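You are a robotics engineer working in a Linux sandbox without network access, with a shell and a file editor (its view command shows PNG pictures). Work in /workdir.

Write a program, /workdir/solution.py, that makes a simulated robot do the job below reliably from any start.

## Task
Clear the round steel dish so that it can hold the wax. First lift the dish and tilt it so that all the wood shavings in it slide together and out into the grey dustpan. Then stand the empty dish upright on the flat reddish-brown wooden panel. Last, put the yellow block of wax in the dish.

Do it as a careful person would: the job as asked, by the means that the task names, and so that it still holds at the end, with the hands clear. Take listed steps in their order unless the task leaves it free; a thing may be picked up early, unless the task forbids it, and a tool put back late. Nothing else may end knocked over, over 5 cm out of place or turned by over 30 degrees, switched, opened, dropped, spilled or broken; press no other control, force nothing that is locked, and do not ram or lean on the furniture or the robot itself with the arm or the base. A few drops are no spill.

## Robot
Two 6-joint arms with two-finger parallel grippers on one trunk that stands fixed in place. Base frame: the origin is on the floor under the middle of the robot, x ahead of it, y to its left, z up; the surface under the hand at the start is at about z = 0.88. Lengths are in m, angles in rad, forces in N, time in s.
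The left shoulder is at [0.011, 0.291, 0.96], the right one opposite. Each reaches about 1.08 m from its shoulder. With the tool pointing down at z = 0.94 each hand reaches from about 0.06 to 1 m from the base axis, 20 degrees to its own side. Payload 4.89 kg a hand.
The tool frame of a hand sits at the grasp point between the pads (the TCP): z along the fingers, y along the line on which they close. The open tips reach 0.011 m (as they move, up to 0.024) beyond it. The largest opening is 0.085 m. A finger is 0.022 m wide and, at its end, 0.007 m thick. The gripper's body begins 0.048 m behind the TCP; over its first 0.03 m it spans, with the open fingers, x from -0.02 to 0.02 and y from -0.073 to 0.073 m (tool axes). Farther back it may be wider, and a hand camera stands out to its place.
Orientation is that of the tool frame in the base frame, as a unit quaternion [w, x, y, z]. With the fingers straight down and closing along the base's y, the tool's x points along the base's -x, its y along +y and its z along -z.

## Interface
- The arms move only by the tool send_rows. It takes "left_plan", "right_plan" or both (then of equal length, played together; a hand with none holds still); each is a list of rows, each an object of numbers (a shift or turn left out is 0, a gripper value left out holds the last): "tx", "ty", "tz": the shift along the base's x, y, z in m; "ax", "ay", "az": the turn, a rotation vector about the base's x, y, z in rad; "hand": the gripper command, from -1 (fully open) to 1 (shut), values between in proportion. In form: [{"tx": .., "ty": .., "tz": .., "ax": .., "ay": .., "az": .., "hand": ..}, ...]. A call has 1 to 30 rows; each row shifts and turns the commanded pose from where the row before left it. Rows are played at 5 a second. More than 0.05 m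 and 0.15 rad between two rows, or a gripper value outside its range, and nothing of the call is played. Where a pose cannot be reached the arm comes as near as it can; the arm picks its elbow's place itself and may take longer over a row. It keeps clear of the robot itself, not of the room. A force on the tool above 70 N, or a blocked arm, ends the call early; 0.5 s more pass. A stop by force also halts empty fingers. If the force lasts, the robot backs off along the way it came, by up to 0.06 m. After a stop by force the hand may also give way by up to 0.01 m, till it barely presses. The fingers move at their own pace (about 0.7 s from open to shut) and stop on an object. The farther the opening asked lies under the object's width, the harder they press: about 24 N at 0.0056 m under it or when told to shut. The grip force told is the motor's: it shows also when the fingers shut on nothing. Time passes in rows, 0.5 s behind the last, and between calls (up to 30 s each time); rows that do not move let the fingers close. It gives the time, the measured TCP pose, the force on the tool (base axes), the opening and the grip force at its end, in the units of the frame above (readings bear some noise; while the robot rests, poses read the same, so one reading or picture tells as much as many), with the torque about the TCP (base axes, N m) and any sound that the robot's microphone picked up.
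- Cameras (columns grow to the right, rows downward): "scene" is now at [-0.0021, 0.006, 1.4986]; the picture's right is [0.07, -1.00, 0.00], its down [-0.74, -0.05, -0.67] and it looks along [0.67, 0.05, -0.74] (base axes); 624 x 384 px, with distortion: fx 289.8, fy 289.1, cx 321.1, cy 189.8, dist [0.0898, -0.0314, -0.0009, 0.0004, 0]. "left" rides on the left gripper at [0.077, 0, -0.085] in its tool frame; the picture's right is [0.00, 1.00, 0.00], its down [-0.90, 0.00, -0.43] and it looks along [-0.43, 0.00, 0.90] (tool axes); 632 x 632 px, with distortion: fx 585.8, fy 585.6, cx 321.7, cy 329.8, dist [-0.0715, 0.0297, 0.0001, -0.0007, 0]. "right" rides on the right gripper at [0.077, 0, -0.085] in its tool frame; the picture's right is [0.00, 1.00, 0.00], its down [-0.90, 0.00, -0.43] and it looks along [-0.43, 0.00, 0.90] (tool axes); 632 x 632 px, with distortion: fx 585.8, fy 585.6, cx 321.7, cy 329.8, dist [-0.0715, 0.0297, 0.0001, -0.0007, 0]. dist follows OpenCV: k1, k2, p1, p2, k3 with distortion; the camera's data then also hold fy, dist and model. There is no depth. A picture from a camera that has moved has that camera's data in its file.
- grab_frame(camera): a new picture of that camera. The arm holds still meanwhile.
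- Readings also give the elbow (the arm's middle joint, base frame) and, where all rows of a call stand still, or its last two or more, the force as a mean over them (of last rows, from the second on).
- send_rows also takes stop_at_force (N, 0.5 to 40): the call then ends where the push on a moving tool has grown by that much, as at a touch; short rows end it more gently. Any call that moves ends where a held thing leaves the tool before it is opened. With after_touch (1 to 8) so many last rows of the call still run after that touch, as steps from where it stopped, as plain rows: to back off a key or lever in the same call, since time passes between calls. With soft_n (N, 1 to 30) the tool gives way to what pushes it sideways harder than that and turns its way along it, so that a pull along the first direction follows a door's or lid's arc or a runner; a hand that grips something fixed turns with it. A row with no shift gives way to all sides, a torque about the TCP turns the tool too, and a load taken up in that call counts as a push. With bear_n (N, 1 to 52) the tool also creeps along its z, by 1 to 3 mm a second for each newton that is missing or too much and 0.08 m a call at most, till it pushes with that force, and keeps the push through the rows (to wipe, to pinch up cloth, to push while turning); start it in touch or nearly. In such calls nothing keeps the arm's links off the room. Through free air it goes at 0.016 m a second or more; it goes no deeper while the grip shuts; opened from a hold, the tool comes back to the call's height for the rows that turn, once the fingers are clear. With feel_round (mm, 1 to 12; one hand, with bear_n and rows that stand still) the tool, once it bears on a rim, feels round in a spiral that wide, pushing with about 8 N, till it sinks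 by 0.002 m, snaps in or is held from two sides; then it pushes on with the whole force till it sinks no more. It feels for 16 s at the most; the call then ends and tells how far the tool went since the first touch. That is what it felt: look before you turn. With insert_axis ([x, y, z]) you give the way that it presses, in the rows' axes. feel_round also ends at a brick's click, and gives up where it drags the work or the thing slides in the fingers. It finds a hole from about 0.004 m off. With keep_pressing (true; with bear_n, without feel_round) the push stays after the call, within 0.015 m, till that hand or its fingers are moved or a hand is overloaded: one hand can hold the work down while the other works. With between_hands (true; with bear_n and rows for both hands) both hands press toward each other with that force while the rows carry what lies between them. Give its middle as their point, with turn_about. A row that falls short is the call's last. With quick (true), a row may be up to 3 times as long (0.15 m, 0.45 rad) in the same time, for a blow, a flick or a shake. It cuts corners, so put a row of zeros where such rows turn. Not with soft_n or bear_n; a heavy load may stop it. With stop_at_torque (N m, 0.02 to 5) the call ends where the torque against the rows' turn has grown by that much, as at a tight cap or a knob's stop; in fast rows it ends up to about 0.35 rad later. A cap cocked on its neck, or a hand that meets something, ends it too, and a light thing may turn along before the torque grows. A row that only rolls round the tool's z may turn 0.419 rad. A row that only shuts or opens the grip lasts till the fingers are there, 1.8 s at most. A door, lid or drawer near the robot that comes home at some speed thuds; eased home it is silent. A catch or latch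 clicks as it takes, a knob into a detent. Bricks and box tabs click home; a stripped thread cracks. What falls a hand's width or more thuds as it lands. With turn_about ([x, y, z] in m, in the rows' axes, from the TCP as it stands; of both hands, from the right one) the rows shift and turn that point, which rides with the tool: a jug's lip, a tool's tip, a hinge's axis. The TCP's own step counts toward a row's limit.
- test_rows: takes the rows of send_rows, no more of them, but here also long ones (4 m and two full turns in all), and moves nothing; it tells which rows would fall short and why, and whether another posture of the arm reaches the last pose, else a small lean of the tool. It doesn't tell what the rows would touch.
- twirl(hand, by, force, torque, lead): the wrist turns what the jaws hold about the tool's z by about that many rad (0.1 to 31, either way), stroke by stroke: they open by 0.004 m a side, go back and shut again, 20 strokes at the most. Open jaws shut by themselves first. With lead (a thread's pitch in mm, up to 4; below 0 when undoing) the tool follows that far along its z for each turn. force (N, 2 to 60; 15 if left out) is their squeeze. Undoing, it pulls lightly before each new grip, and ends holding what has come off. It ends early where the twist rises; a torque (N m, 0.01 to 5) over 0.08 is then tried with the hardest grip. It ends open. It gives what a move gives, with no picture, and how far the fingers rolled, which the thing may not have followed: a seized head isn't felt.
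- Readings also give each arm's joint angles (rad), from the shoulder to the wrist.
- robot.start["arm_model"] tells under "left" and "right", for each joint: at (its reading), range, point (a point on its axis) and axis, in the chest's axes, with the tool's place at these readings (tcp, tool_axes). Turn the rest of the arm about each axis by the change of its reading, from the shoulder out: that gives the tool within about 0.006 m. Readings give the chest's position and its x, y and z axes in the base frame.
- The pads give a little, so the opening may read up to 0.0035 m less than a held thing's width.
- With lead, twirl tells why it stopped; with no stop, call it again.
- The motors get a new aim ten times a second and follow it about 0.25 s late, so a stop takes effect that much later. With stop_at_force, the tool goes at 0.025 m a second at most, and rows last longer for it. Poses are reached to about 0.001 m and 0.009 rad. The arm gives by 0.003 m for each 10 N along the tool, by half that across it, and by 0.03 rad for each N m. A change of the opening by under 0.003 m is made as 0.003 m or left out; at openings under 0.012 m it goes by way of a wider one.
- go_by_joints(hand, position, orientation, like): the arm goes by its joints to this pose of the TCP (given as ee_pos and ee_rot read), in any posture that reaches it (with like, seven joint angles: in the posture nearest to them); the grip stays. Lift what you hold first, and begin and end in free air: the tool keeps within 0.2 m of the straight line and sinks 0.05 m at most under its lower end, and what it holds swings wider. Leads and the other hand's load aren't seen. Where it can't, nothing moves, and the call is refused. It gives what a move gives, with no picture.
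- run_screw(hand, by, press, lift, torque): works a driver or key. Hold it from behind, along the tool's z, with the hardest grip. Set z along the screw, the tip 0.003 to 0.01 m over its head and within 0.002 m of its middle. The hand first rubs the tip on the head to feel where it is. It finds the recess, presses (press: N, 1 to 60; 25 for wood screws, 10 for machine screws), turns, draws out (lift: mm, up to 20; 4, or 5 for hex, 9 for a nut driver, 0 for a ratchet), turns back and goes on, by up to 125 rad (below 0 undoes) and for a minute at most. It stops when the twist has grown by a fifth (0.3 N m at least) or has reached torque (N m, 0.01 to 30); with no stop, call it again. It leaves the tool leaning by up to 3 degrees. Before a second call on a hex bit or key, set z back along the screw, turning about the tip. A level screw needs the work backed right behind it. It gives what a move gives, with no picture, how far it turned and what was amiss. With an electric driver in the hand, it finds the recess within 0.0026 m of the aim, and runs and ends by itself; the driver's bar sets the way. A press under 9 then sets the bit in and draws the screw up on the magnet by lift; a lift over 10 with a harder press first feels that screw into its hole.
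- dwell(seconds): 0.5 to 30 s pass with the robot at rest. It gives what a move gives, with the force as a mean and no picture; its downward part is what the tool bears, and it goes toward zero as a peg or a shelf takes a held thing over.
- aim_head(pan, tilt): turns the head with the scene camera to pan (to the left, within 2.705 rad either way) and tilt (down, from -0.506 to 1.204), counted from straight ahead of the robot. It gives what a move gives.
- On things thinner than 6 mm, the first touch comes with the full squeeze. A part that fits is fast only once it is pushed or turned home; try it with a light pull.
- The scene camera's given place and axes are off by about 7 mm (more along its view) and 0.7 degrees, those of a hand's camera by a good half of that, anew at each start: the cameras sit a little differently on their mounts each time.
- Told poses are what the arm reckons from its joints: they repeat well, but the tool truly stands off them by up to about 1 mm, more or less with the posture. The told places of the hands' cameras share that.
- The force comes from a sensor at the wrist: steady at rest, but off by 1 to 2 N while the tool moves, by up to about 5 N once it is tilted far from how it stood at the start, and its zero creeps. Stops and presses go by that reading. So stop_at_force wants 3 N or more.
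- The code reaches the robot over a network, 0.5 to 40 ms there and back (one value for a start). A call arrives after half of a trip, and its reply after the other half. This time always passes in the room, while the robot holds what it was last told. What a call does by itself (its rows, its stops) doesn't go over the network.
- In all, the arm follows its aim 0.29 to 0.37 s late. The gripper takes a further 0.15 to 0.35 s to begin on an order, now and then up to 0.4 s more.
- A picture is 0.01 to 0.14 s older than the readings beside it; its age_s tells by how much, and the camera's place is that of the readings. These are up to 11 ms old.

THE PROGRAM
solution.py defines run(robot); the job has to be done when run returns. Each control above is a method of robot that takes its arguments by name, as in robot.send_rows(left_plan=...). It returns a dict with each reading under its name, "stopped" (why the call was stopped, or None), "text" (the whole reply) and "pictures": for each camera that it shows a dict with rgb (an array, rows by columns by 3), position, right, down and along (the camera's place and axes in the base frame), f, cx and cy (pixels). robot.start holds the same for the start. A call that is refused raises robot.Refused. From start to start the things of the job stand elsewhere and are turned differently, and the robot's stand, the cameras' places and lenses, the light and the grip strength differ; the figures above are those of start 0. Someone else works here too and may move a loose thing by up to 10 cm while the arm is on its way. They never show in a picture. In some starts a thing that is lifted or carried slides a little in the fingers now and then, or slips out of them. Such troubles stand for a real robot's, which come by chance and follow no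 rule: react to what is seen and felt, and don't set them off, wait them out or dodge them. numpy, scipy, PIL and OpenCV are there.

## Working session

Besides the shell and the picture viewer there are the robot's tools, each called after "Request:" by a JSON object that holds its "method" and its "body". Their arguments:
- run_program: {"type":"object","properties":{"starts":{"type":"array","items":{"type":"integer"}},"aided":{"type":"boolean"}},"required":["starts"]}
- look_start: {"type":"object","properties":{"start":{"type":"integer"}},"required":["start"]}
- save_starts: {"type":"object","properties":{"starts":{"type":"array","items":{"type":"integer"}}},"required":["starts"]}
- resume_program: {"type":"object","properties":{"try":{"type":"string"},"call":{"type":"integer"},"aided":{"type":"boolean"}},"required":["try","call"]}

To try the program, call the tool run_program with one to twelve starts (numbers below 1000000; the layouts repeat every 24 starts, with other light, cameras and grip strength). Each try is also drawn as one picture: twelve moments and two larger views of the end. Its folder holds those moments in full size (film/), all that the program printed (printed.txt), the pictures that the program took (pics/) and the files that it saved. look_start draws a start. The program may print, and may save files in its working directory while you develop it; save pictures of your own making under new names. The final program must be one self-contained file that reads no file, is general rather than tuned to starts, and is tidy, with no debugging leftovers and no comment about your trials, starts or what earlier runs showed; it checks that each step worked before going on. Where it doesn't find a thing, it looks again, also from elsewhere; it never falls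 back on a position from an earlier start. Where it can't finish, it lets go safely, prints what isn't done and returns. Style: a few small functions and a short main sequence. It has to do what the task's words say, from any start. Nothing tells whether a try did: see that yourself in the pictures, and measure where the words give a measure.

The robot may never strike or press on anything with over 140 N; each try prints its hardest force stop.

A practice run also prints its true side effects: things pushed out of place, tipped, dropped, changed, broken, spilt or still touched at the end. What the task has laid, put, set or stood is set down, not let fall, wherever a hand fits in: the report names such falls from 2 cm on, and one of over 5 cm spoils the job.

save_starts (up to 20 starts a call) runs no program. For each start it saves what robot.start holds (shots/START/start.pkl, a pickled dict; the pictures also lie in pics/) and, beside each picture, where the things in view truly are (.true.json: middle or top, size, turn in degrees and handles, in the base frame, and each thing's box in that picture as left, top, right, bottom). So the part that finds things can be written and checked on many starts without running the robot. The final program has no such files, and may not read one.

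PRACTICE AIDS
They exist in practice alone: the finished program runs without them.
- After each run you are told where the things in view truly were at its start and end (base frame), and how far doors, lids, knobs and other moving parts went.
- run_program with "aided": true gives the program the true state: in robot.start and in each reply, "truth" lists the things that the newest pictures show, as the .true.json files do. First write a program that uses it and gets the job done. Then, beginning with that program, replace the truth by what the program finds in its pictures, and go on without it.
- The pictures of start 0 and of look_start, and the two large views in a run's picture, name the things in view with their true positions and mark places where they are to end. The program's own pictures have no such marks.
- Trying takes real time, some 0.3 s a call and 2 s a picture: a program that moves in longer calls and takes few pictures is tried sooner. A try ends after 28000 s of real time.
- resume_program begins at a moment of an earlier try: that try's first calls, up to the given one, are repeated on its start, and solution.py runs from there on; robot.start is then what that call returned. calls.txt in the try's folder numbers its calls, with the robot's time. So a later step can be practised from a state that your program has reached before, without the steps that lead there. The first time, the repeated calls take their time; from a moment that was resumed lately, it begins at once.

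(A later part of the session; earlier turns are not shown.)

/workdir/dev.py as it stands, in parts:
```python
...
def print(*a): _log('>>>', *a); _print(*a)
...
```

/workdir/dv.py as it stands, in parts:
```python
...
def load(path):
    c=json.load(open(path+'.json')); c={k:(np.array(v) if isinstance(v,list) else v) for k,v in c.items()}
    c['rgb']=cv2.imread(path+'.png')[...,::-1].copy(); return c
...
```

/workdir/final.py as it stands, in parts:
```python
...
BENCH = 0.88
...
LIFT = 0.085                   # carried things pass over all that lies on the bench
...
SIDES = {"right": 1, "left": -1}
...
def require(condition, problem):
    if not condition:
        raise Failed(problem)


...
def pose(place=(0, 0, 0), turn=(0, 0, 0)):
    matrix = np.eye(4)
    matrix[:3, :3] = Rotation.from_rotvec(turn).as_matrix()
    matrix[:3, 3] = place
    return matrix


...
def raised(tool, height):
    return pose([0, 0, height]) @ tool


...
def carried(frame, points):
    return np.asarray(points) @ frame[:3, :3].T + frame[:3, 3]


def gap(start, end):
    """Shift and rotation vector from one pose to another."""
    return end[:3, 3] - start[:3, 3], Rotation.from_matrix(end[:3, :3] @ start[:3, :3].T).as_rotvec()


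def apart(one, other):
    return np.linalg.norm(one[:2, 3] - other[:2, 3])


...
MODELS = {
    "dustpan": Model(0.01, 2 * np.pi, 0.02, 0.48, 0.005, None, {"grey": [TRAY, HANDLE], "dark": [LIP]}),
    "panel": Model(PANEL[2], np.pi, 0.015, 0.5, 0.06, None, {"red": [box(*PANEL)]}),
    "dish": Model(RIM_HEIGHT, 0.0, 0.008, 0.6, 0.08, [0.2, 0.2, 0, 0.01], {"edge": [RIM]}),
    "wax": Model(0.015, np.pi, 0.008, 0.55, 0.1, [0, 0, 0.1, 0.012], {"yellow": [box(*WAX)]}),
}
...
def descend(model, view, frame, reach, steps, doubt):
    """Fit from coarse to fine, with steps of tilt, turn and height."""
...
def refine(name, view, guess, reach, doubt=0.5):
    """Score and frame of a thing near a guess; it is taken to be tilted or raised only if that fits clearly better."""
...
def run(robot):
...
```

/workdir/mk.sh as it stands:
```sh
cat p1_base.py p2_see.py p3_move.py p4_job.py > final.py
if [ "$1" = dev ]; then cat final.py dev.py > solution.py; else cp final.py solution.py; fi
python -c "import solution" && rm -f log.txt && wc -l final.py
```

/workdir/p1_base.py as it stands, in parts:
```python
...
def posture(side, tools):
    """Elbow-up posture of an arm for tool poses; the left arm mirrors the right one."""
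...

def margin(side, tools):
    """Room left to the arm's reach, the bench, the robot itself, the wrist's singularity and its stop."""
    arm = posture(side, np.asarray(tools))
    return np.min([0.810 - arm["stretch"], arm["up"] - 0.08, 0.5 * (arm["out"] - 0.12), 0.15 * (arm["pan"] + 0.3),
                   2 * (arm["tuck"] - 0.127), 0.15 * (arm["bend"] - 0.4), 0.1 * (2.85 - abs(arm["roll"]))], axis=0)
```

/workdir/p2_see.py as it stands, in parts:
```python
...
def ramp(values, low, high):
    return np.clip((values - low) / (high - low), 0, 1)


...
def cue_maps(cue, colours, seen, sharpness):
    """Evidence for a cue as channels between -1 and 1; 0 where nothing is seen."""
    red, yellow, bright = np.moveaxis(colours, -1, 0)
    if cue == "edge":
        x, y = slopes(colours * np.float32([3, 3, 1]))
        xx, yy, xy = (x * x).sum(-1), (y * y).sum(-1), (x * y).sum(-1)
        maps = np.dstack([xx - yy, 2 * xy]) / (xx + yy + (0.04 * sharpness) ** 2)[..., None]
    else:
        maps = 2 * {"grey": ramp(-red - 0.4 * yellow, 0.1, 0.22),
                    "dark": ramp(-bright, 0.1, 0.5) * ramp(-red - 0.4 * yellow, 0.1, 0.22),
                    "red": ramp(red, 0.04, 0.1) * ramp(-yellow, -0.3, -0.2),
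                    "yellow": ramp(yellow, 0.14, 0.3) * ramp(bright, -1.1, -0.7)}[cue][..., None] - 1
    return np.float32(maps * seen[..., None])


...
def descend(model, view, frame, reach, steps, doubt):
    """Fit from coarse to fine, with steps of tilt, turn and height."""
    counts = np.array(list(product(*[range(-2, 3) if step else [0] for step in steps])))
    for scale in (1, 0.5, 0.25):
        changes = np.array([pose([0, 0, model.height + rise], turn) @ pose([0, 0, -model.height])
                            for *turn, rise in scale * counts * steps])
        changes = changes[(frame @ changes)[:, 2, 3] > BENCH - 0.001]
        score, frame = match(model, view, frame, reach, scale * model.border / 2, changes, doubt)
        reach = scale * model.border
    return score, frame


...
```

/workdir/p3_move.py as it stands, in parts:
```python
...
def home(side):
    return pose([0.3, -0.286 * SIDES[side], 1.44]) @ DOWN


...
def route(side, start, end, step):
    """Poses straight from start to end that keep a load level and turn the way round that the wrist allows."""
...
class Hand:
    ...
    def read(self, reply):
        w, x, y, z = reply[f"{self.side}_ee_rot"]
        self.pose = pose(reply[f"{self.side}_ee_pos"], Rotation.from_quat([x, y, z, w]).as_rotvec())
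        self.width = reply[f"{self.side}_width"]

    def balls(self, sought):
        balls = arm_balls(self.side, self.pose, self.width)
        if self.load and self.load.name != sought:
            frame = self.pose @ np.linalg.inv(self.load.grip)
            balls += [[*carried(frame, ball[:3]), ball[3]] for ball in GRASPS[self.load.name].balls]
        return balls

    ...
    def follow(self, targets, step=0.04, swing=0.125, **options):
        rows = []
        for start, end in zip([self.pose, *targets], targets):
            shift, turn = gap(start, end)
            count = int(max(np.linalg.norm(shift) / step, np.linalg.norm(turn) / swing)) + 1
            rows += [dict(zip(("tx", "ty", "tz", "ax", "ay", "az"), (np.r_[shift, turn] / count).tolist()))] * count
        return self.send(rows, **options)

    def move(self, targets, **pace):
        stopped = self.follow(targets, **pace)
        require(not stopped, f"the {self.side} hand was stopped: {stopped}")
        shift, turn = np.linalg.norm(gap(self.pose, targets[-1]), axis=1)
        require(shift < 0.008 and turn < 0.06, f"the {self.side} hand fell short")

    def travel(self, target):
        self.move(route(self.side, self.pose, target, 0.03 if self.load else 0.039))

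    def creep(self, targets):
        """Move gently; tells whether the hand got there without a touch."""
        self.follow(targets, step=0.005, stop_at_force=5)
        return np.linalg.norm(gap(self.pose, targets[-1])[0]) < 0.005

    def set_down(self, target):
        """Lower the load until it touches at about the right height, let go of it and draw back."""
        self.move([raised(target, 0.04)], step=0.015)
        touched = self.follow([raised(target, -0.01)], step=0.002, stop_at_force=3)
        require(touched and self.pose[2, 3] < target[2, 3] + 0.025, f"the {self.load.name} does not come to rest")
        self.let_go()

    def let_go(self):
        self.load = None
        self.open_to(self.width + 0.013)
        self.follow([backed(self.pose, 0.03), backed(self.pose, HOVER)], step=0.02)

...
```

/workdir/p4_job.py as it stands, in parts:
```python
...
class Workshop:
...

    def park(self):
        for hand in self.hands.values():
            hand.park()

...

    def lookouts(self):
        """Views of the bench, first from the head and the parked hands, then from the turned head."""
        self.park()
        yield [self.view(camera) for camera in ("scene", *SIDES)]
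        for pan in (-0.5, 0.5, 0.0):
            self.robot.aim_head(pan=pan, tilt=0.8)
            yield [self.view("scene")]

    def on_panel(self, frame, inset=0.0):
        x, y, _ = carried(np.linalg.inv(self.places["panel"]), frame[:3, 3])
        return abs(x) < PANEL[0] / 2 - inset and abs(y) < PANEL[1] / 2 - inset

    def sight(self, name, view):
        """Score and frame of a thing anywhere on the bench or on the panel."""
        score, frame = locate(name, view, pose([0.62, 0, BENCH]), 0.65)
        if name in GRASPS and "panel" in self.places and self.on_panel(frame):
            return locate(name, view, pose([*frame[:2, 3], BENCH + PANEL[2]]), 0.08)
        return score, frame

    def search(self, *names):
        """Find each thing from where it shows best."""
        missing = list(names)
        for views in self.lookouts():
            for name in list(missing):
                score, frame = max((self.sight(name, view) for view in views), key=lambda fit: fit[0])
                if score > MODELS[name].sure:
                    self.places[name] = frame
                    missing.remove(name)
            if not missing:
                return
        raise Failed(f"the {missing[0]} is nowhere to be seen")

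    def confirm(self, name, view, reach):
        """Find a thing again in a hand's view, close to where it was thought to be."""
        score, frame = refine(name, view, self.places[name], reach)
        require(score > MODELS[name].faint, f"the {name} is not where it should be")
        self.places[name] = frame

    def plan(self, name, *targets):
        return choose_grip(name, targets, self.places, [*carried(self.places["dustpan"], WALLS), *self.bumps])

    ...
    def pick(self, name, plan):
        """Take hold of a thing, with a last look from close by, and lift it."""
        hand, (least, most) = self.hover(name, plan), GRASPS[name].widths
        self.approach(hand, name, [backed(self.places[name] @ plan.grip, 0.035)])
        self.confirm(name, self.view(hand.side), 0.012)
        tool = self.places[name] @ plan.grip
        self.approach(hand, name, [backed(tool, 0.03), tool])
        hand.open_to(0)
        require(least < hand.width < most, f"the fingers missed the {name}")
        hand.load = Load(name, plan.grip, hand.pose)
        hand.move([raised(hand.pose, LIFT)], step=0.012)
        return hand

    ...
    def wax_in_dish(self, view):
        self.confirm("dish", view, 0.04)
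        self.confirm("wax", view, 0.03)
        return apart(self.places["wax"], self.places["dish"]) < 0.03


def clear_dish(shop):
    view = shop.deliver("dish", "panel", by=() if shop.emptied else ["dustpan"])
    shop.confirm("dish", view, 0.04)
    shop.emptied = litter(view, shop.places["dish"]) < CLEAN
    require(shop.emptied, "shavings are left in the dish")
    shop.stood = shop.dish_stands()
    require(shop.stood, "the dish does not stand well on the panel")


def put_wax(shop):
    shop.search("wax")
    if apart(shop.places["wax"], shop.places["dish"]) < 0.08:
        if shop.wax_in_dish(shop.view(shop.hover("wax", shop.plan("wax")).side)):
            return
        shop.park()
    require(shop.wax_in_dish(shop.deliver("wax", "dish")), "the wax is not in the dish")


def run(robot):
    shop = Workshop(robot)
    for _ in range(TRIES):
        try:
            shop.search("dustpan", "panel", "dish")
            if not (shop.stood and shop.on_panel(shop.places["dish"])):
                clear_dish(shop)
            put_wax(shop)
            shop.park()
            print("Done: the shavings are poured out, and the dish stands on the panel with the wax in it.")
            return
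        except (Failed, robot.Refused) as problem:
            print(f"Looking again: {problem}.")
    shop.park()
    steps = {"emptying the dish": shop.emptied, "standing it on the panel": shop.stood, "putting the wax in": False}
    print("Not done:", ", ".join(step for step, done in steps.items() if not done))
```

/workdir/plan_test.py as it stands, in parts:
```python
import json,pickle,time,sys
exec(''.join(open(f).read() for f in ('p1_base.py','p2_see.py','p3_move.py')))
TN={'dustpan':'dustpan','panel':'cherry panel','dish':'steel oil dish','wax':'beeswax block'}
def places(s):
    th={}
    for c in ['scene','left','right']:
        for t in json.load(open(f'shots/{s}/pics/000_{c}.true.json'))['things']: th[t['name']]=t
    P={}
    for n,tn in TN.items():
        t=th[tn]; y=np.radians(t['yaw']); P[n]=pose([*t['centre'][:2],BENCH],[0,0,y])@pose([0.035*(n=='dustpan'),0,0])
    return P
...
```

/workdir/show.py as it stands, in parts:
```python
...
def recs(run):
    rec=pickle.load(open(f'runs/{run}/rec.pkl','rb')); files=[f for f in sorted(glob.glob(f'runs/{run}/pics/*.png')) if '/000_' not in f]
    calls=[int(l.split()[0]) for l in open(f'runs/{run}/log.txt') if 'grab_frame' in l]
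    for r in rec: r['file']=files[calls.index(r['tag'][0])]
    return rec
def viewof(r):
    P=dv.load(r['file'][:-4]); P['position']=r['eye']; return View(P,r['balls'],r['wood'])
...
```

```bash
cd /workdir && python - <<'EOF'
s=open('p1_base.py').read()
old=s[s.index('def margin(side, tools):'):]
s=s.replace(old,'''def margin(side, tools):
    """Room left to the arm's reach, the bench, the robot itself, the wrist's singularity and its stop."""
    arm = posture(side, np.asarray(tools))
    ahead = np.minimum(arm["joints"][4][..., 0], arm["joints"][5][..., 0])
    return np.min([0.810 - arm["stretch"], arm["up"] - 0.08, 0.5 * (arm["out"] - 0.12), 0.5 * (ahead - 0.1),
                   0.15 * (arm["pan"] + 0.3), 2 * (arm["tuck"] - 0.127), 0.15 * (arm["bend"] - 0.4),
                   0.1 * (2.85 - abs(arm["roll"]))], axis=0)


''')
open('p1_base.py','w').write(s)
s=open('p2_see.py').read()
s=s.replace('''"red": ramp(red, 0.04, 0.1) * ramp(-yellow, -0.3, -0.2),''','''"red": ramp(red, 0.04, 0.1) * ramp(-yellow, -0.3, -0.2) * ramp(bright, -1.1, -0.7),''')
open('p2_see.py','w').write(s)
EOF
python plan_test.py | cut -c1-112 > a0.txt
for w in 0.012 0.025; do sed -i -E "s/cost \+= [0-9.]+ \* (changes\[:, 0, 0\]|np.maximum\(changes\[:, 0, 0\], -0.3\))/cost += $w * np.maximum(changes[:, 0, 0], -0.3)/" p3_move.py; python plan_test.py | cut -c1-112 > a$w.txt; done; grep -n "cost +=" p3_move.py; paste -d'\n' a0.txt a0.012.txt a0.025.txt | uniq
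```

```text
74:        cost += 0.025 * np.maximum(changes[:, 0, 0], -0.3)      # rather pour toward its back than toward its lip
 0 | l lean 30 cam+0.42 +0.020/29 [+0.017] +0.038/16 [+0.033] S dir-140 lip0.089 +0.059/20 [+0.070] +0.010/22 | 
 1 | r lean 16 cam-0.00 +0.023/22 [+0.076] +0.016/15 [+0.016] S dir  85 lip0.090 +0.017/20 [+0.017] +0.010/25 | 
 1 | r lean 16 cam-0.00 +0.020/21 [+0.028] +0.015/14 [+0.015] S dir 115 lip0.090 +0.018/20 [+0.018] +0.010/25 | 
 2 | r lean 16 cam-0.00 +0.022/23 [+0.075] +0.084/10 [+0.019] S dir -55 lip0.090 +0.033/11 [+0.033] +0.010/24 | 
 3 | l lean 30 cam+0.42 +0.021/27 [+0.018] +0.034/17 [+0.019] S dir  30 lip0.089 +0.070/21 [+0.071] +0.010/23 | 
 3 | r lean 30 cam+0.42 +0.023/23 [+0.072] +0.050/16 [+0.017] S dir -40 lip0.089 +0.019/19 [+0.019] +0.010/27 | 
 4 | r lean 21 cam+0.24 +0.023/22 [+0.080] +0.050/17 [+0.016] S dir-100 lip0.080 +0.016/19 [+0.016] +0.010/25 | 
 5 | l lean 16 cam-0.00 +0.022/23 [+0.088] +0.038/18 [+0.026] S dir -80 lip0.090 +0.049/20 [+0.070] +0.010/21 | 
 5 | r lean 30 cam+0.42 +0.022/24 [+0.064] +0.015/17 [+0.015] S dir-110 lip0.089 +0.015/20 [+0.015] +0.010/30 | 
 6 | l lean 38 cam+0.54 +0.024/17 [+0.082] +0.058/12 [+0.015] S dir 140 lip0.084 +0.058/22 [+0.066] +0.010/23 | 
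 7 | r lean 16 cam-0.00 +0.023/23 [+0.067] +0.015/16 [+0.015] S dir  95 lip0.090 +0.032/18 [+0.061] +0.010/23 | 
 8 | r lean 38 cam+0.54 +0.023/23 [+0.058] +0.014/17 [+0.014] S dir -70 lip0.084 +0.011/23 [+0.011] +0.010/32 | 
 8 | r lean 38 cam+0.54 +0.023/23 [+0.058] +0.014/18 [+0.009] S dir -80 lip0.084 +0.011/23 [+0.011] +0.010/32 | 
 9 | r lean 16 cam-0.00 +0.022/23 [+0.077] +0.040/18 [+0.040] S dir-155 lip0.090 +0.016/19 [+0.016] +0.010/25 | 
 9 | r lean 16 cam-0.00 +0.022/23 [+0.077] +0.032/18 [+0.032] S dir-145 lip0.090 +0.016/20 [+0.016] +0.010/25 | 
10 | r lean 16 cam-0.00 +0.022/23 [+0.066] +0.071/17 [+0.018] S dir -80 lip0.090 +0.066/13 [+0.066] +0.010/23 | 
11 | r lean 21 cam+0.24 +0.022/24 [+0.061] +0.066/16 [+0.046] S dir 165 lip0.080 +0.016/17 [+0.016] +0.010/25 | 
11 | r lean 21 cam+0.24 +0.022/24 [+0.061] +0.067/16 [+0.032] S dir 150 lip0.080 +0.016/17 [+0.016] +0.010/25 | 
12 | r lean 16 cam-0.00 +0.023/22 [+0.084] +0.029/16 [+0.029] S dir 160 lip0.090 +0.030/19 [+0.030] +0.010/24 | 
12 | l lean 16 cam-0.00 +0.022/23 [+0.075] +0.041/16 [+0.018] S dir-140 lip0.090 +0.051/21 [+0.087] +0.010/22 | 
13 | r lean 16 cam-0.00 +0.022/24 [+0.060] +0.031/19 [+0.028] S dir-180 lip0.090 +0.044/19 [+0.060] +0.010/23 | 
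13 | r lean 16 cam-0.00 +0.022/24 [+0.060] +0.039/19 [+0.022] S dir 175 lip0.090 +0.052/18 [+0.060] +0.010/23 | 
14 | l lean 16 cam-0.00 +0.020/23 [+0.086] +0.024/11 [+0.024] S dir -55 lip0.090 +0.035/24 [+0.066] +0.010/22 | 
14 | l lean 38 cam+0.54 +0.023/23 [+0.062] +0.059/10 [+0.014] S dir-175 lip0.084 +0.039/19 [+0.030] +0.001/25 | 
15 | r lean 21 cam+0.24 +0.023/21 [+0.080] +0.072/13 [+0.020] S dir-135 lip0.080 +0.015/17 [+0.015] +0.010/26 | 
15 | r lean 21 cam+0.24 +0.023/21 [+0.080] +0.049/14 [+0.047] S dir-115 lip0.080 +0.015/18 [+0.015] +0.010/26 | 
16 | r lean 16 cam-0.00 +0.023/21 [+0.079] +0.073/15 [+0.018] S dir-155 lip0.090 +0.084/12 [+0.084] +0.010/21 | 
16 | r lean 16 cam-0.00 +0.023/21 [+0.079] +0.043/16 [+0.043] S dir-130 lip0.090 +0.056/14 [+0.084] +0.010/21 | 
17 | l lean 30 cam+0.42 +0.021/27 [+0.016] +0.032/13 [+0.017] S dir  70 lip0.089 +0.063/21 [+0.063] +0.010/22 | 
18 | r lean 38 cam+0.54 +0.022/26 [+0.058] +0.001/40 [+0.021] S dir  85 lip0.084 +0.005/21 [+0.005] S +0.010/27 
19 | r lean 16 cam-0.00 +0.022/23 [+0.070] +0.071/18 [+0.016] S dir-145 lip0.090 +0.083/14 [+0.087] +0.010/22 | 
19 | r lean 16 cam-0.00 +0.022/23 [+0.070] +0.034/20 [+0.034] S dir-110 lip0.090 +0.047/16 [+0.087] +0.010/22 | 
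20 | l lean 21 cam+0.24 +0.022/23 [+0.081] +0.080/14 [+0.024] S dir -55 lip0.080 +0.054/20 [+0.054] +0.010/22 | 
21 | r lean 21 cam+0.24 +0.022/23 [+0.042] +0.021/17 [+0.015] S dir-170 lip0.080 +0.021/21 [+0.021] +0.010/25 | 
22 | r lean 16 cam-0.00 +0.023/23 [+0.059] +0.019/15 [+0.019] S dir  60 lip0.090 +0.029/19 [+0.029] +0.010/24 | 
23 | l lean 16 cam-0.00 +0.022/25 [+0.027] +0.017/17 [+0.017] S dir-165 lip0.090 +0.027/23 [+0.069] +0.010/22 | 
```

```bash
cd /workdir && python - <<'EOF'
import re
s=open('p3_move.py').read()
s=s.replace('cost += 0.025 * np.maximum(changes[:, 0, 0], -0.3)      #','cost += 0.008 * changes[:, 0, 0]      #')
old=s[s.index('    def park(self):'):]
new='''    def put_back(self):
        """Set the load down where it came from, or failing that right below the hand."""
        with suppress(Failed):
            self.follow([raised(self.pose, 0.02)])
            self.travel(raised(self.load.origin, LIFT))
            self.set_down(self.load.origin)
        if self.load:
            with suppress(Failed):
                self.follow([raised(self.pose, BENCH - self.pose[2, 3])], step=0.004, stop_at_force=4)
            self.let_go()

    def park(self):
        """Go out of the way with an empty hand, high beside the head."""
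        if self.load:
            self.put_back()
        if self.pose[2, 3] < BENCH + 0.09:
            self.let_go()
        if not self.is_at(home(self.side)):
            self.follow(route(self.side, self.pose, home(self.side), 0.039))
        if not self.is_at(home(self.side)):
            with suppress(self.robot.Refused):
                self.read(self.robot.go_by_joints(hand=self.side, position=home(self.side)[:3, 3].tolist(),
                                                  orientation=[0, 0, 1, 0],
                                                  like=self.robot.start[f"{self.side}_joint angles"]))


'''
s=s.replace(old,new)
s=s.replace('''        shift, turn = np.linalg.norm(gap(self.pose, targets[-1]), axis=1)
        require(shift < 0.008 and turn < 0.06, f"the {self.side} hand fell short")
''','''        require(self.is_at(targets[-1]), f"the {self.side} hand fell short")
''')
s=s.replace('''        return np.linalg.norm(gap(self.pose, targets[-1])[0]) < 0.005
''','''        return self.is_at(targets[-1], 0.005)
''')
s=s.replace('''    def balls(self, sought):
        balls = arm_balls''','''    def is_at(self, target, within=0.008):
        shift, turn = np.linalg.norm(gap(self.pose, target), axis=1)
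        return shift < within and turn < 0.06

    def balls(self, sought):
        balls = arm_balls''')
open('p3_move.py','w').write(s)

s=open('p4_job.py').read()
s=s.replace('''def clear_dish(shop):
    view =''','''def clear_dish(shop):
    shop.search("dustpan", "panel", "dish")
    view =''')
s=s.replace('''    shop.search("wax")
    if apart''','''    shop.search("dish", "wax")
    shop.stood = shop.on_panel(shop.places["dish"])
    require(shop.stood, "the dish has left the panel")
    if apart''')
s=s.replace('''            shop.search("dustpan", "panel", "dish")
            if not (shop.stood and shop.on_panel(shop.places["dish"])):
                clear_dish(shop)''','''            if not shop.stood:
                clear_dish(shop)''')
open('p4_job.py','w').write(s)
EOF
sh mk.sh dev; python - <<'EOF'
import pickle
print(pickle.load(open('/workdir/shots/0/start.pkl','rb')).keys())
EOF
```

```text
695 final.py
dict_keys(['stopped', 'text', 't', 'left_ee_pos', 'left_ee_rot', 'left_force', 'left_ft_torque', 'left_width', 'left_grip_force', 'left_joint angles', 'left_elbow', 'right_ee_pos', 'right_ee_rot', 'right_force', 'right_ft_torque', 'right_width', 'right_grip_force', 'right_joint angles', 'right_elbow', 'chest position', 'chest axes', 'head pan, tilt', 'pictures', 'arm_model'])
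```

```bash
cd /workdir && cat > t18.py <<'EOF'
import glob,sys,show,numpy as np,time
from show import *
from multiprocessing import Pool
def err(r,p):
    t=r['truth']; c=carried(p,[0,0,{'dish':.02,'wax':.011}.get(r['name'],0)])
    return '%3.0f %3.0f %3.0f'%(*(1000*(c[:2]-t['centre'][:2])),1000*(c[2]-t['centre'][2]))
def job(run):
    out=[]; M=MODELS['wax']
    for r in recs(run[5:]):
        if r['kind']=='refine' and r['name']=='wax' and r['score']>0.2:
            v=viewof(r); line=f"{run[9:]} {r['tag'][0]:2d} d{np.linalg.norm(v.eye-r['guess'][:3,3]):.2f} z{r['truth']['centre'][2]:.3f}"
            for dz in (0,0.018 if r['found'][2,3]<0.89 else -0.018):
                g=raised(r['found'],dz)
                a=descend(M,v,g,0.04,[0,0,0.1,0],0.5); b=descend(M,v,g,0.04,M.upsets,0.5)
                line+=f" | {a[0]:.2f} {err(r,a[1])} >{b[0]:.2f} {err(r,b[1])}"
            out.append(line)
    return out
with Pool(2) as P:
    for o in P.map(job,sorted(glob.glob(f'runs/{sys.argv[1]}_*'))): print('\n'.join(o))
EOF
python t18.py 012
```

```text
multiprocessing.pool.RemoteTraceback: 
"""
Traceback (most recent call last):
  File "/workdir/t18.py", line 14, in job
    a=descend(M,v,g,0.04,[0,0,0.1,0],0.5); b=descend(M,v,g,0.04,M.upsets,0.5)
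  File "<string>", line 248, in descend
  File "<string>", line 237, in match
ValueError: attempt to get argmax of an empty sequence
"""

The above exception was the direct cause of the following exception:

Traceback (most recent call last):
  File "/workdir/t18.py", line 19, in <module>
    for o in P.map(job,sorted(glob.glob(f'runs/{sys.argv[1]}_*'))): print('\n'.join(o))
             ~~~~~^^^^^^^^^^^^^^^^^^^^^^^^^^^^^^^^^^^^^^^^^^^^^^^^
ValueError: attempt to get argmax of an empty sequence
```

```bash
cd /workdir && sed -i 's/changes = changes\[(frame @ changes)\[:, 2, 3\] > BENCH - 0.001\]/changes = changes[(frame @ changes)[:, 2, 3] > min(frame[2, 3], BENCH) - 0.001]/' p2_see.py && python t18.py 012
```

```text
start26 34 d0.24 z0.891 | 0.43  -2   0   0 >0.43  -2   0   0 | 0.24 -14  -4  18 >0.43  -2   0   0
start26 48 d0.24 z0.891 | 0.43   0   0   0 >0.43   0   0   0 | 0.28 -12  -2  18 >0.43   0   0   0
start26 50 d0.16 z0.891 | 0.42  -2  -1   0 >0.42  -2  -1   0 | 0.14 -24  -6  18 >0.42  -2  -1   0
start26 63 d0.24 z0.891 | 0.44   0   1   0 >0.44   0   1   0 | 0.28 -10   0  18 >0.44   0   1   0
start26 65 d0.17 z0.891 | 0.42  -2   0   0 >0.42  -2   0   0 | 0.14 -26  -2  18 >0.42  -2   0   0
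start26 79 d0.24 z0.909 | 0.43  -1   1   0 >0.46   4  -0  -6 | 0.37  12  -0 -18 >0.46   4  -0  -6
start26 81 d0.17 z0.909 | 0.41  -2  -0   0 >0.46   5  -0  -6 | 0.19  18  -0 -18 >0.46   5  -0  -6
start26 91 d0.24 z0.916 | 0.28   5   0   0 >0.35  17  -2 -18 | 0.35  17  -2 -18 >0.35  17  -2 -18
start34 34 d0.25 z0.891 | 0.43   0   0   0 >0.43   0   0   0 | 0.28  -4 -12  18 >0.43   0   0   0
start34 48 d0.25 z0.891 | 0.43  -1  -1   0 >0.43  -1  -1   0 | 0.28  -2 -10  18 >0.43  -1  -1   0
start34 50 d0.17 z0.891 | 0.41   0   0   0 >0.41   0   0   0 | 0.14  -6 -23  18 >0.41   0   0   0
start34 60 d0.24 z0.916 | 0.32   4   2   0 >0.39  15   5 -18 | 0.39  15   5 -18 >0.39  15   5 -18
start48 34 d0.25 z0.891 | 0.44   1   0   0 >0.44   1   0   0 | 0.30  -1  -8  18 >0.44   1   0   0
start48 36 d0.17 z0.891 | 0.43   0  -1   0 >0.43   0  -1   0 | 0.18  -1  -7  18 >0.43   0  -1   0
start48 50 d0.25 z0.891 | 0.44   0  -2   0 >0.44   0  -2   0 | 0.31  -1  -7  18 >0.44   0  -2   0
start48 52 d0.17 z0.891 | 0.43   0   0   0 >0.43   0   0   0 | 0.18  -5 -15  18 >0.43   0   0   0
start48 62 d0.25 z0.916 | 0.45   1   6 -15 >0.45   1   6 -15 | 0.31   2  11 -33 >0.45   1   6 -15
start50 34 d0.24 z0.891 | 0.44  -2   0   0 >0.44  -2   0   0 | 0.28 -12  -3  18 >0.44  -2   0   0
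start50 48 d0.24 z0.891 | 0.42  -1   1   0 >0.42  -1   1   0 | 0.24 -13  -3  18 >0.42  -3   0   0
start50 50 d0.16 z0.891 | 0.40  -3   0   0 >0.40  -3   0   0 | 0.07 -33 -11  18 >0.41  -3   0   0
start50 65 d0.24 z0.891 | 0.43  -2   0   0 >0.43  -2   0   0 | 0.24 -16  -4  18 >0.43  -2   0   0
start50 67 d0.16 z0.891 | 0.40  -2   0   0 >0.40  -2   0   0 | 0.07 -33 -12  18 >0.40  -2   0   0
start50 77 d0.24 z0.916 | 0.27   2   1   0 >0.34  18   1 -18 | 0.34  18   1 -18 >0.33  22   1 -21
start51 34 d0.25 z0.891 | 0.43   0   0   0 >0.43   0   0   0 | 0.28 -10   0  18 >0.43   0   0   0
start51 36 d0.17 z0.891 | 0.41  -2   0   0 >0.41  -2   0   0 | 0.14 -23   1  18 >0.41  -2   0   0
start51 46 d0.25 z0.916 | 0.31   2   1   0 >0.38  18   3 -21 | 0.38  16   3 -18 >0.38  18   3 -21
start53 34 d0.25 z0.891 | 0.43  -1   1   0 >0.43  -1   1   0 | 0.29  -5  -5  18 >0.43  -1   1   0
start53 36 d0.17 z0.891 | 0.41  -1  -1   0 >0.41  -1  -1   0 | 0.18  -7 -14  18 >0.41  -1  -1   0
start53 49 d0.25 z0.891 | 0.44  -1  -0   0 >0.44  -1  -0   0 | 0.29  -5  -6  18 >0.44  -1  -0   0
start53 51 d0.17 z0.891 | 0.40   0   1   0 >0.40   0   1   0 | 0.17  -9 -13  18 >0.40   0   1   0
start53 61 d0.25 z0.916 | 0.43   0   6 -15 >0.43   0   7 -18 | 0.31   0  11 -33 >0.43   0   7 -18

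start55 34 d0.24 z0.891 | 0.43   0   0   0 >0.43   0   0   0 | 0.26  -8  -6  18 >0.43   0   0   0
start55 36 d0.16 z0.891 | 0.40  -1  -1   0 >0.40  -1  -1   0 | 0.12 -16 -18  18 >0.40  -1  -1   0
start55 49 d0.24 z0.891 | 0.43  -1   0   0 >0.43  -1   0   0 | 0.26  -8  -6  18 >0.43  -1   0   0
start55 51 d0.16 z0.891 | 0.40  -1   0   0 >0.40  -1   0   0 | 0.12 -17 -18  18 >0.40  -1   0   0
start55 61 d0.24 z0.916 | 0.30   6   3   0 >0.38  14   5 -18 | 0.38  14   5 -18 >0.38  14   5 -18
start56 52 d0.24 z0.891 | 0.44   2   1   0 >0.44   2   1   0 | 0.31   2   7  18 >0.44   2   1   0
start56 54 d0.16 z0.891 | 0.39   0   3   0 >0.39   0   3   0 | 0.15  -3  17  18 >0.39   0   3   0
start56 64 d0.24 z0.916 | 0.31   1   3   0 >0.40   7  -6 -21 | 0.40   6  -5 -18 >0.40   7  -6 -21
start57 34 d0.25 z0.891 | 0.43  -2  -1   0 >0.43  -2  -1   0 | 0.27 -12  -5  18 >0.43  -2  -1   0
start57 36 d0.17 z0.891 | 0.40  -2  -1   0 >0.40  -2  -1   0 | 0.12 -12  -5  18 >0.40  -2  -1   0
start57 46 d0.25 z0.916 | 0.32   6   1   0 >0.39  14   4 -15 | 0.39  16   5 -18 >0.39  14   4 -15
start59 34 d0.24 z0.891 | 0.40  -2   5   0 >0.40  -2   5   0 | 0.25  -5  23  18 >0.40  -2   5   0
start59 36 d0.17 z0.891 | 0.38  -1   4   0 >0.38  -1   4   0 | 0.09  -5  35  18 >0.38  -1   4   0
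start59 46 d0.25 z0.916 | 0.31  14 -14 -21 >0.31  17 -16 -24 | 0.25   2  -3  -3 >0.31  17 -17 -24
start60 34 d0.24 z0.891 | 0.43  -2   1   0 >0.43  -2   1   0 | 0.27 -10  -3  18 >0.43  -2   1   0
start60 36 d0.16 z0.891 | 0.40  -2  -1   0 >0.40  -2  -1   0 | 0.13 -21 -14  18 >0.40  -2  -1   0
start60 46 d0.24 z0.916 | 0.30   4   3   0 >0.40  12   6 -18 | 0.40  12   6 -18 >0.40  14   7 -21
```

```bash
cd /workdir && python - <<'EOF'
s=open('p4_job.py').read()
old=s[s.index('    def lookouts(self):'):s.index('    def on_panel(')]
s=s.replace(old,'''    def lookouts(self):
        """Views of the bench: from the head and the parked hands, from hands held out, from the turned head."""
        yield [self.view(camera) for camera in ("scene", *SIDES)]
        for side, hand in self.hands.items():
            hand.travel(pose([0.3, 0.1 * SIDES[side], -0.15]) @ home(side))
            view = self.view(side)
            hand.park()
            yield [view]
        for pan in (-0.5, 0.5, 0.0):
            self.robot.aim_head(pan=pan, tilt=0.8)
            yield [self.view("scene")]

''')
old=s[s.index('    def search(self, *names):'):s.index('    def plan(self')]
s=s.replace(old,'''    def search(self, *names):
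        """Park the hands and find those things whose place is not known, each from where it shows best."""
        self.park()
        lookouts = self.lookouts()
        while missing := [name for name in names if name not in self.places]:
            views = next(lookouts, None)
            require(views, f"the {missing[0]} is nowhere to be seen")
            for name in missing:
                score, frame = max((self.sight(name, view) for view in views), key=lambda fit: fit[0])
                if score > MODELS[name].sure:
                    self.places[name] = frame

    def confirm(self, name, view, reach):
        """Find a thing again in a hand's view, close to where it was thought to be, or else forget that place."""
        score, frame = refine(name, view, self.places.pop(name), reach)
        require(score > MODELS[name].faint, f"the {name} is not where it should be")
        self.places[name] = frame

''')
s=s.replace('''        self.confirm(name, self.view(hand.side), 0.012)
        tool = self.places[name] @ plan.grip
''','''        self.confirm(name, self.view(hand.side), 0.025)
        tool = self.places.pop(name) @ plan.grip
''')
s=s.replace('''        return apart(self.places["wax"], self.places["dish"]) < 0.03''','''        return apart(self.places["wax"], self.places["dish"]) < 0.04''')
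s=s.replace('''    shop.search("dish", "wax")
    shop.stood = shop.on_panel(shop.places["dish"])
    require(shop.stood, "the dish has left the panel")
    if apart(shop.places["wax"], shop.places["dish"]) < 0.08:''','''    shop.search("wax")
    if apart(shop.places["wax"], shop.places["dish"]) < 0.12:''')
s=s.replace('''            if not shop.stood:
                clear_dish(shop)''','''            if not (shop.stood and "dish" in shop.places):
                clear_dish(shop)''')
s=s.replace('''def clear_dish(shop):
    shop.search(''','''def clear_dish(shop):
    shop.stood = False
    shop.search(''')
open('p4_job.py','w').write(s)
EOF
sh mk.sh dev
```

```text
697 final.py
```

Request:
{"method": "run_program", "body": {"starts": [54,49,52,61,62,63,64,65,66,67,68,69], "aided": true}}

```text
start 54: the program ran to its end; ended at 112 s after 47 calls; force stops 0; side effects: none; picture: runs/014_start54/film.png
truly, at the start (base frame, m): steel oil dish middle [0.491, 0.234, 0.9], turned -125.0 degrees; dustpan middle [0.713, 0.28, 0.912], turned -93.0 degrees; wood shaving middle [0.477, 0.225, 0.896], turned -125.0 degrees; wood shaving middle [0.496, 0.247, 0.893], turned -123.0 degrees; wood shaving middle [0.513, 0.218, 0.895], turned -125.0 degrees; cherry panel middle [0.271, -0.233, 0.889], turned -95.0 degrees; beeswax block middle [0.35, 0.083, 0.891], turned 52.0 degrees
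truly, at the end (base frame, m): steel oil dish middle [0.265, -0.238, 0.918], turned -50.0 degrees; dustpan middle [0.713, 0.28, 0.912], turned -93.0 degrees; wood shaving middle [0.7, 0.303, 0.892], turned 21.0 degrees; wood shaving middle [0.719, 0.217, 0.89], turned 136.0 degrees; wood shaving middle [0.733, 0.235, 0.892], turned 161.0 degrees; cherry panel middle [0.271, -0.233, 0.889], turned -95.0 degrees; beeswax block middle [0.265, -0.238, 0.916], turned 21.0 degrees
Done: the shavings are poured out, and the dish stands on the panel with the wax in it.

start 49: the program ran to its end; ended at 114 s after 47 calls; force stops 0; side effects: none; picture: runs/014_start49/film.png
truly, at the start (base frame, m): steel oil dish middle [0.788, -0.25, 0.9], turned -55.0 degrees; dustpan middle [0.461, -0.204, 0.912], turned -88.0 degrees; wood shaving middle [0.792, -0.267, 0.896], turned -54.0 degrees; wood shaving middle [0.777, -0.241, 0.893], turned -53.0 degrees; wood shaving middle [0.81, -0.235, 0.895], turned -55.0 degrees; cherry panel middle [0.867, 0.108, 0.889], turned 130.0 degrees; beeswax block middle [0.683, 0.042, 0.891], turned 70.0 degrees; sanding block middle [0.51, 0.11, 0.895], turned -100.0 degrees
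truly, at the end (base frame, m): steel oil dish middle [0.868, 0.108, 0.918], turned 53.0 degrees; dustpan middle [0.461, -0.204, 0.912], turned -88.0 degrees; wood shaving middle [0.498, -0.286, 0.893], turned -157.0 degrees; wood shaving middle [0.491, -0.237, 0.891], turned -117.0 degrees; wood shaving middle [0.466, -0.269, 0.892], turned 167.0 degrees; cherry panel middle [0.867, 0.108, 0.889], turned 130.0 degrees; beeswax block middle [0.869, 0.109, 0.916], turned 22.0 degrees
Done: the shavings are poured out, and the dish stands on the panel with the wax in it.

start 52: the program ran to its end; ended at 114 s after 47 calls; force stops 0; side effects: none; picture: runs/014_start52/film.png
truly, at the start (base frame, m): steel oil dish middle [0.836, -0.216, 0.9], turned -108.0 degrees; dustpan middle [0.383, -0.19, 0.912], turned 48.0 degrees; wood shaving middle [0.825, -0.23, 0.896], turned -107.0 degrees; wood shaving middle [0.837, -0.202, 0.893], turned -106.0 degrees; wood shaving middle [0.861, -0.225, 0.895], turned -107.0 degrees; cherry panel middle [0.862, 0.154, 0.889], turned -154.0 degrees; beeswax block middle [0.701, -0.103, 0.891], turned 81.0 degrees; sanding block middle [0.51, 0.11, 0.895], turned -100.0 degrees
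truly, at the end (base frame, m): steel oil dish middle [0.862, 0.15, 0.918], turned -17.0 degrees; dustpan middle [0.383, -0.19, 0.912], turned 48.0 degrees; wood shaving middle [0.388, -0.17, 0.893], turned 44.0 degrees; wood shaving middle [0.416, -0.243, 0.89], turned 141.0 degrees; wood shaving middle [0.51, -0.151, 0.894], turned 71.0 degrees; cherry panel middle [0.862, 0.154, 0.889], turned -154.0 degrees; beeswax block middle [0.862, 0.149, 0.916], turned 116.0 degrees
Done: the shavings are poured out, and the dish stands on the panel with the wax in it.

start 61: the program ran to its end; ended at 136 s after 58 calls; force stops 0; side effects: none; picture: runs/014_start61/film.png
truly, at the start (base frame, m): steel oil dish middle [0.914, -0.293, 0.9], turned 96.0 degrees; dustpan middle [0.493, -0.281, 0.912], turned 159.0 degrees; wood shaving middle [0.919, -0.277, 0.896], turned 96.0 degrees; wood shaving middle [0.919, -0.306, 0.893], turned 98.0 degrees; wood shaving middle [0.887, -0.295, 0.895], turned 96.0 degrees; cherry panel middle [0.918, -0.095, 0.889], turned -10.0 degrees; beeswax block middle [0.527, 0.171, 0.891], turned -43.0 degrees; sanding block middle [0.56, 0.06, 0.895], turned -100.0 degrees; short pine board middle [0.373, 0.37, 0.89], turned 180.0 degrees
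truly, at the end (base frame, m): steel oil dish middle [0.917, -0.12, 0.918], turned 143.0 degrees; dustpan middle [0.493, -0.281, 0.912], turned 160.0 degrees; wood shaving middle [0.434, -0.275, 0.893], turned -24.0 degrees; wood shaving middle [0.474, -0.304, 0.89], turned -43.0 degrees; wood shaving middle [0.447, -0.314, 0.893], turned -4.0 degrees; cherry panel middle [0.918, -0.095, 0.889], turned -10.0 degrees; beeswax block middle [0.917, -0.12, 0.916], turned 10.0 degrees
Looking again: the wax is not where it should be.
Done: the shavings are poured out, and the dish stands on the panel with the wax in it.

start 62: the program ran to its end; ended at 112 s after 47 calls; force stops 0; side effects: none; picture: runs/014_start62/film.png
truly, at the start (base frame, m): steel oil dish middle [0.608, -0.207, 0.9], turned -93.0 degrees; dustpan middle [0.355, -0.163, 0.912], turned 65.0 degrees; wood shaving middle [0.601, -0.223, 0.896], turned -92.0 degrees; wood shaving middle [0.606, -0.193, 0.893], turned -92.0 degrees; wood shaving middle [0.634, -0.209, 0.895], turned -93.0 degrees; cherry panel middle [0.86, 0.28, 0.889], turned 66.0 degrees; beeswax block middle [0.816, 0.062, 0.891], turned 4.0 degrees; sanding block middle [0.51, 0.16, 0.895], turned -100.0 degrees
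truly, at the end (base frame, m): steel oil dish middle [0.837, 0.291, 0.918], turned -39.0 degrees; dustpan middle [0.355, -0.163, 0.912], turned 65.0 degrees; wood shaving middle [0.432, -0.102, 0.893], turned 40.0 degrees; wood shaving middle [0.377, -0.108, 0.894], turned 177.0 degrees; wood shaving middle [0.417, -0.16, 0.892], turned 91.0 degrees; cherry panel middle [0.86, 0.28, 0.889], turned 66.0 degrees; beeswax block middle [0.837, 0.291, 0.916], turned 20.0 degrees
Done: the shavings are poured out, and the dish stands on the panel with the wax in it.

start 63: the program ran to its end; ended at 114 s after 47 calls; force stops 0; side effects: none; picture: runs/014_start63/film.png
truly, at the start (base frame, m): steel oil dish middle [0.741, -0.16, 0.9], turned 176.0 degrees; dustpan middle [0.416, -0.121, 0.912], turned 74.0 degrees; wood shaving middle [0.726, -0.153, 0.896], turned 177.0 degrees; wood shaving middle [0.755, -0.157, 0.893], turned 178.0 degrees; wood shaving middle [0.739, -0.187, 0.895], turned 176.0 degrees; cherry panel middle [0.837, 0.192, 0.889], turned -25.0 degrees; beeswax block middle [0.702, -0.036, 0.891], turned 157.0 degrees; sanding block middle [0.51, 0.16, 0.895], turned -100.0 degrees
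truly, at the end (base frame, m): steel oil dish middle [0.839, 0.187, 0.918], turned -86.0 degrees; dustpan middle [0.416, -0.121, 0.912], turned 74.0 degrees; wood shaving middle [0.43, -0.117, 0.893], turned -59.0 degrees; wood shaving middle [0.408, -0.083, 0.89], turned 56.0 degrees; wood shaving middle [0.463, -0.09, 0.893], turned -89.0 degrees; cherry panel middle [0.837, 0.192, 0.889], turned -25.0 degrees; beeswax block middle [0.838, 0.187, 0.916], turned 175.0 degrees
Done: the shavings are poured out, and the dish stands on the panel with the wax in it.

start 64: the program ran to its end; ended at 111 s after 47 calls; force stops 0; side effects: none; picture: runs/014_start64/film.png
truly, at the start (base frame, m): steel oil dish middle [0.757, -0.239, 0.9], turned -83.0 degrees; dustpan middle [0.401, -0.179, 0.912], turned 92.0 degrees; wood shaving middle [0.753, -0.256, 0.896], turned -83.0 degrees; wood shaving middle [0.752, -0.226, 0.893], turned -81.0 degrees; wood shaving middle [0.784, -0.236, 0.895], turned -83.0 degrees; cherry panel middle [0.731, -0.042, 0.889], turned 61.0 degrees; beeswax block middle [0.859, 0.167, 0.891], turned 69.0 degrees; sanding block middle [0.51, 0.16, 0.895], turned -100.0 degrees
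truly, at the end (base frame, m): steel oil dish middle [0.73, -0.041, 0.918], turned -57.0 degrees; dustpan middle [0.401, -0.179, 0.912], turned 92.0 degrees; wood shaving middle [0.394, -0.177, 0.892], turned -128.0 degrees; wood shaving middle [0.421, -0.147, 0.894], turned 66.0 degrees; wood shaving middle [0.455, -0.172, 0.892], turned -20.0 degrees; cherry panel middle [0.731, -0.042, 0.889], turned 61.0 degrees; beeswax block middle [0.729, -0.041, 0.916], turned 51.0 degrees
Done: the shavings are poured out, and the dish stands on the panel with the wax in it.

start 65: the program ran to its end; ended at 115 s after 47 calls; force stops 0; side effects: none; picture: runs/014_start65/film.png
truly, at the start (base frame, m): steel oil dish middle [0.865, -0.197, 0.9], turned 81.0 degrees; dustpan middle [0.522, -0.117, 0.912], turned -29.0 degrees; wood shaving middle [0.874, -0.182, 0.896], turned 82.0 degrees; wood shaving middle [0.867, -0.211, 0.893], turned 83.0 degrees; wood shaving middle [0.839, -0.193, 0.895], turned 82.0 degrees; cherry panel middle [0.85, 0.343, 0.889], turned -48.0 degrees; beeswax block middle [0.84, 0.153, 0.891], turned -41.0 degrees
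truly, at the end (base frame, m): steel oil dish middle [0.848, 0.343, 0.918], turned 179.0 degrees; dustpan middle [0.522, -0.117, 0.912], turned -28.0 degrees; wood shaving middle [0.616, -0.134, 0.894], turned -27.0 degrees; wood shaving middle [0.639, -0.094, 0.891], turned -38.0 degrees; wood shaving middle [0.555, -0.096, 0.892], turned 100.0 degrees; cherry panel middle [0.85, 0.343, 0.889], turned -48.0 degrees; beeswax block middle [0.848, 0.343, 0.916], turned -27.0 degrees
Done: the shavings are poured out, and the dish stands on the panel with the wax in it.

start 66: the program ran to its end; ended at 140 s after 59 calls; force stops 0; side effects: none; picture: runs/014_start66/film.png
truly, at the start (base frame, m): steel oil dish middle [0.81, -0.253, 0.9], turned 59.0 degrees; dustpan middle [0.55, -0.245, 0.912], turned -66.0 degrees; wood shaving middle [0.823, -0.243, 0.896], turned 59.0 degrees; wood shaving middle [0.806, -0.267, 0.893], turned 61.0 degrees; wood shaving middle [0.787, -0.239, 0.895], turned 59.0 degrees; cherry panel middle [0.931, 0.219, 0.889], turned 171.0 degrees; beeswax block middle [0.782, -0.075, 0.891], turned 139.0 degrees; sanding block middle [0.56, 0.06, 0.895], turned -100.0 degrees; short pine board middle [0.373, 0.37, 0.89], turned 180.0 degrees
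truly, at the end (base frame, m): steel oil dish middle [0.927, 0.188, 0.918], turned -172.0 degrees; dustpan middle [0.55, -0.245, 0.912], turned -66.0 degrees; wood shaving middle [0.615, -0.271, 0.895], turned 118.0 degrees; wood shaving middle [0.56, -0.288, 0.894], turned -177.0 degrees; wood shaving middle [0.581, -0.25, 0.894], turned -50.0 degrees; cherry panel middle [0.931, 0.219, 0.889], turned 171.0 degrees; beeswax block middle [0.927, 0.188, 0.916], turned 150.0 degrees
Looking again: the wax is not where it should be.
Done: the shavings are poured out, and the dish stands on the panel with the wax in it.

start 67: the program ran to its end; ended at 111 s after 47 calls; force stops 0; side effects: none; picture: runs/014_start67/film.png
truly, at the start (base frame, m): steel oil dish middle [0.914, -0.2, 0.9], turned 166.0 degrees; dustpan middle [0.411, -0.201, 0.912], turned 87.0 degrees; wood shaving middle [0.9, -0.19, 0.896], turned 166.0 degrees; wood shaving middle [0.928, -0.2, 0.893], turned 168.0 degrees; wood shaving middle [0.907, -0.226, 0.895], turned 166.0 degrees; cherry panel middle [0.797, 0.001, 0.889], turned -173.0 degrees; beeswax block middle [0.64, 0.1, 0.891], turned 180.0 degrees; sanding block middle [0.51, 0.11, 0.895], turned -100.0 degrees
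truly, at the end (base frame, m): steel oil dish middle [0.797, 0.001, 0.918], turned 175.0 degrees; dustpan middle [0.411, -0.201, 0.912], turned 87.0 degrees; wood shaving middle [0.411, -0.225, 0.894], turned -110.0 degrees; wood shaving middle [0.448, -0.169, 0.89], turned 134.0 degrees; wood shaving middle [0.387, -0.148, 0.893], turned -45.0 degrees; cherry panel middle [0.797, 0.001, 0.889], turned -173.0 degrees; beeswax block middle [0.798, 0.001, 0.916], turned 177.0 degrees
Done: the shavings are poured out, and the dish stands on the panel with the wax in it.

start 68: the program ran to its end; ended at 111 s after 47 calls; force stops 0; side effects: none; picture: runs/014_start68/film.png
truly, at the start (base frame, m): steel oil dish middle [0.845, 0.103, 0.9], turned -50.0 degrees; dustpan middle [0.581, -0.141, 0.912], turned 96.0 degrees; wood shaving middle [0.85, 0.086, 0.896], turned -50.0 degrees; wood shaving middle [0.834, 0.111, 0.893], turned -48.0 degrees; wood shaving middle [0.866, 0.119, 0.895], turned -50.0 degrees; cherry panel middle [0.844, 0.365, 0.889], turned -144.0 degrees; beeswax block middle [0.767, -0.014, 0.891], turned 164.0 degrees; diamond sharpening stone middle [0.5, 0.45, 0.893], turned -179.0 degrees; sanding block middle [0.51, 0.16, 0.895], turned -100.0 degrees; leather strop middle [0.629, 0.406, 0.888], turned 179.0 degrees; short pine board middle [0.323, 0.47, 0.89], turned 180.0 degrees
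truly, at the end (base frame, m): steel oil dish middle [0.84, 0.368, 0.918], turned -19.0 degrees; dustpan middle [0.581, -0.141, 0.912], turned 96.0 degrees; wood shaving middle [0.642, -0.076, 0.893], turned -20.0 degrees; wood shaving middle [0.599, -0.047, 0.891], turned -153.0 degrees; wood shaving middle [0.625, -0.098, 0.893], turned -97.0 degrees; cherry panel middle [0.844, 0.365, 0.889], turned -144.0 degrees; beeswax block middle [0.84, 0.367, 0.916], turned -169.0 degrees
Done: the shavings are poured out, and the dish stands on the panel with the wax in it.

start 69: the program ran to its end; ended at 111 s after 47 calls; force stops 0; side effects: none; picture: runs/014_start69/film.png
truly, at the start (base frame, m): steel oil dish middle [0.811, -0.175, 0.9], turned 159.0 degrees; dustpan middle [0.311, -0.08, 0.912], turned -85.0 degrees; wood shaving middle [0.798, -0.164, 0.896], turned 160.0 degrees; wood shaving middle [0.825, -0.176, 0.893], turned 161.0 degrees; wood shaving middle [0.801, -0.2, 0.895], turned 160.0 degrees; cherry panel middle [0.818, 0.191, 0.889], turned 18.0 degrees; beeswax block middle [0.778, 0.012, 0.891], turned -174.0 degrees; sanding block middle [0.51, 0.16, 0.895], turned -100.0 degrees; diamond sharpening stone middle [0.5, 0.45, 0.893], turned -179.0 degrees
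truly, at the end (base frame, m): steel oil dish middle [0.82, 0.195, 0.918], turned 113.0 degrees; dustpan middle [0.311, -0.08, 0.912], turned -85.0 degrees; wood shaving middle [0.308, -0.146, 0.894], turned -59.0 degrees; wood shaving middle [0.323, -0.103, 0.89], turned 63.0 degrees; wood shaving middle [0.33, -0.081, 0.892], turned -91.0 degrees; cherry panel middle [0.818, 0.191, 0.889], turned 18.0 degrees; beeswax block middle [0.821, 0.195, 0.916], turned -161.0 degrees
Done: the shavings are poured out, and the dish stands on the panel with the wax in it.
```

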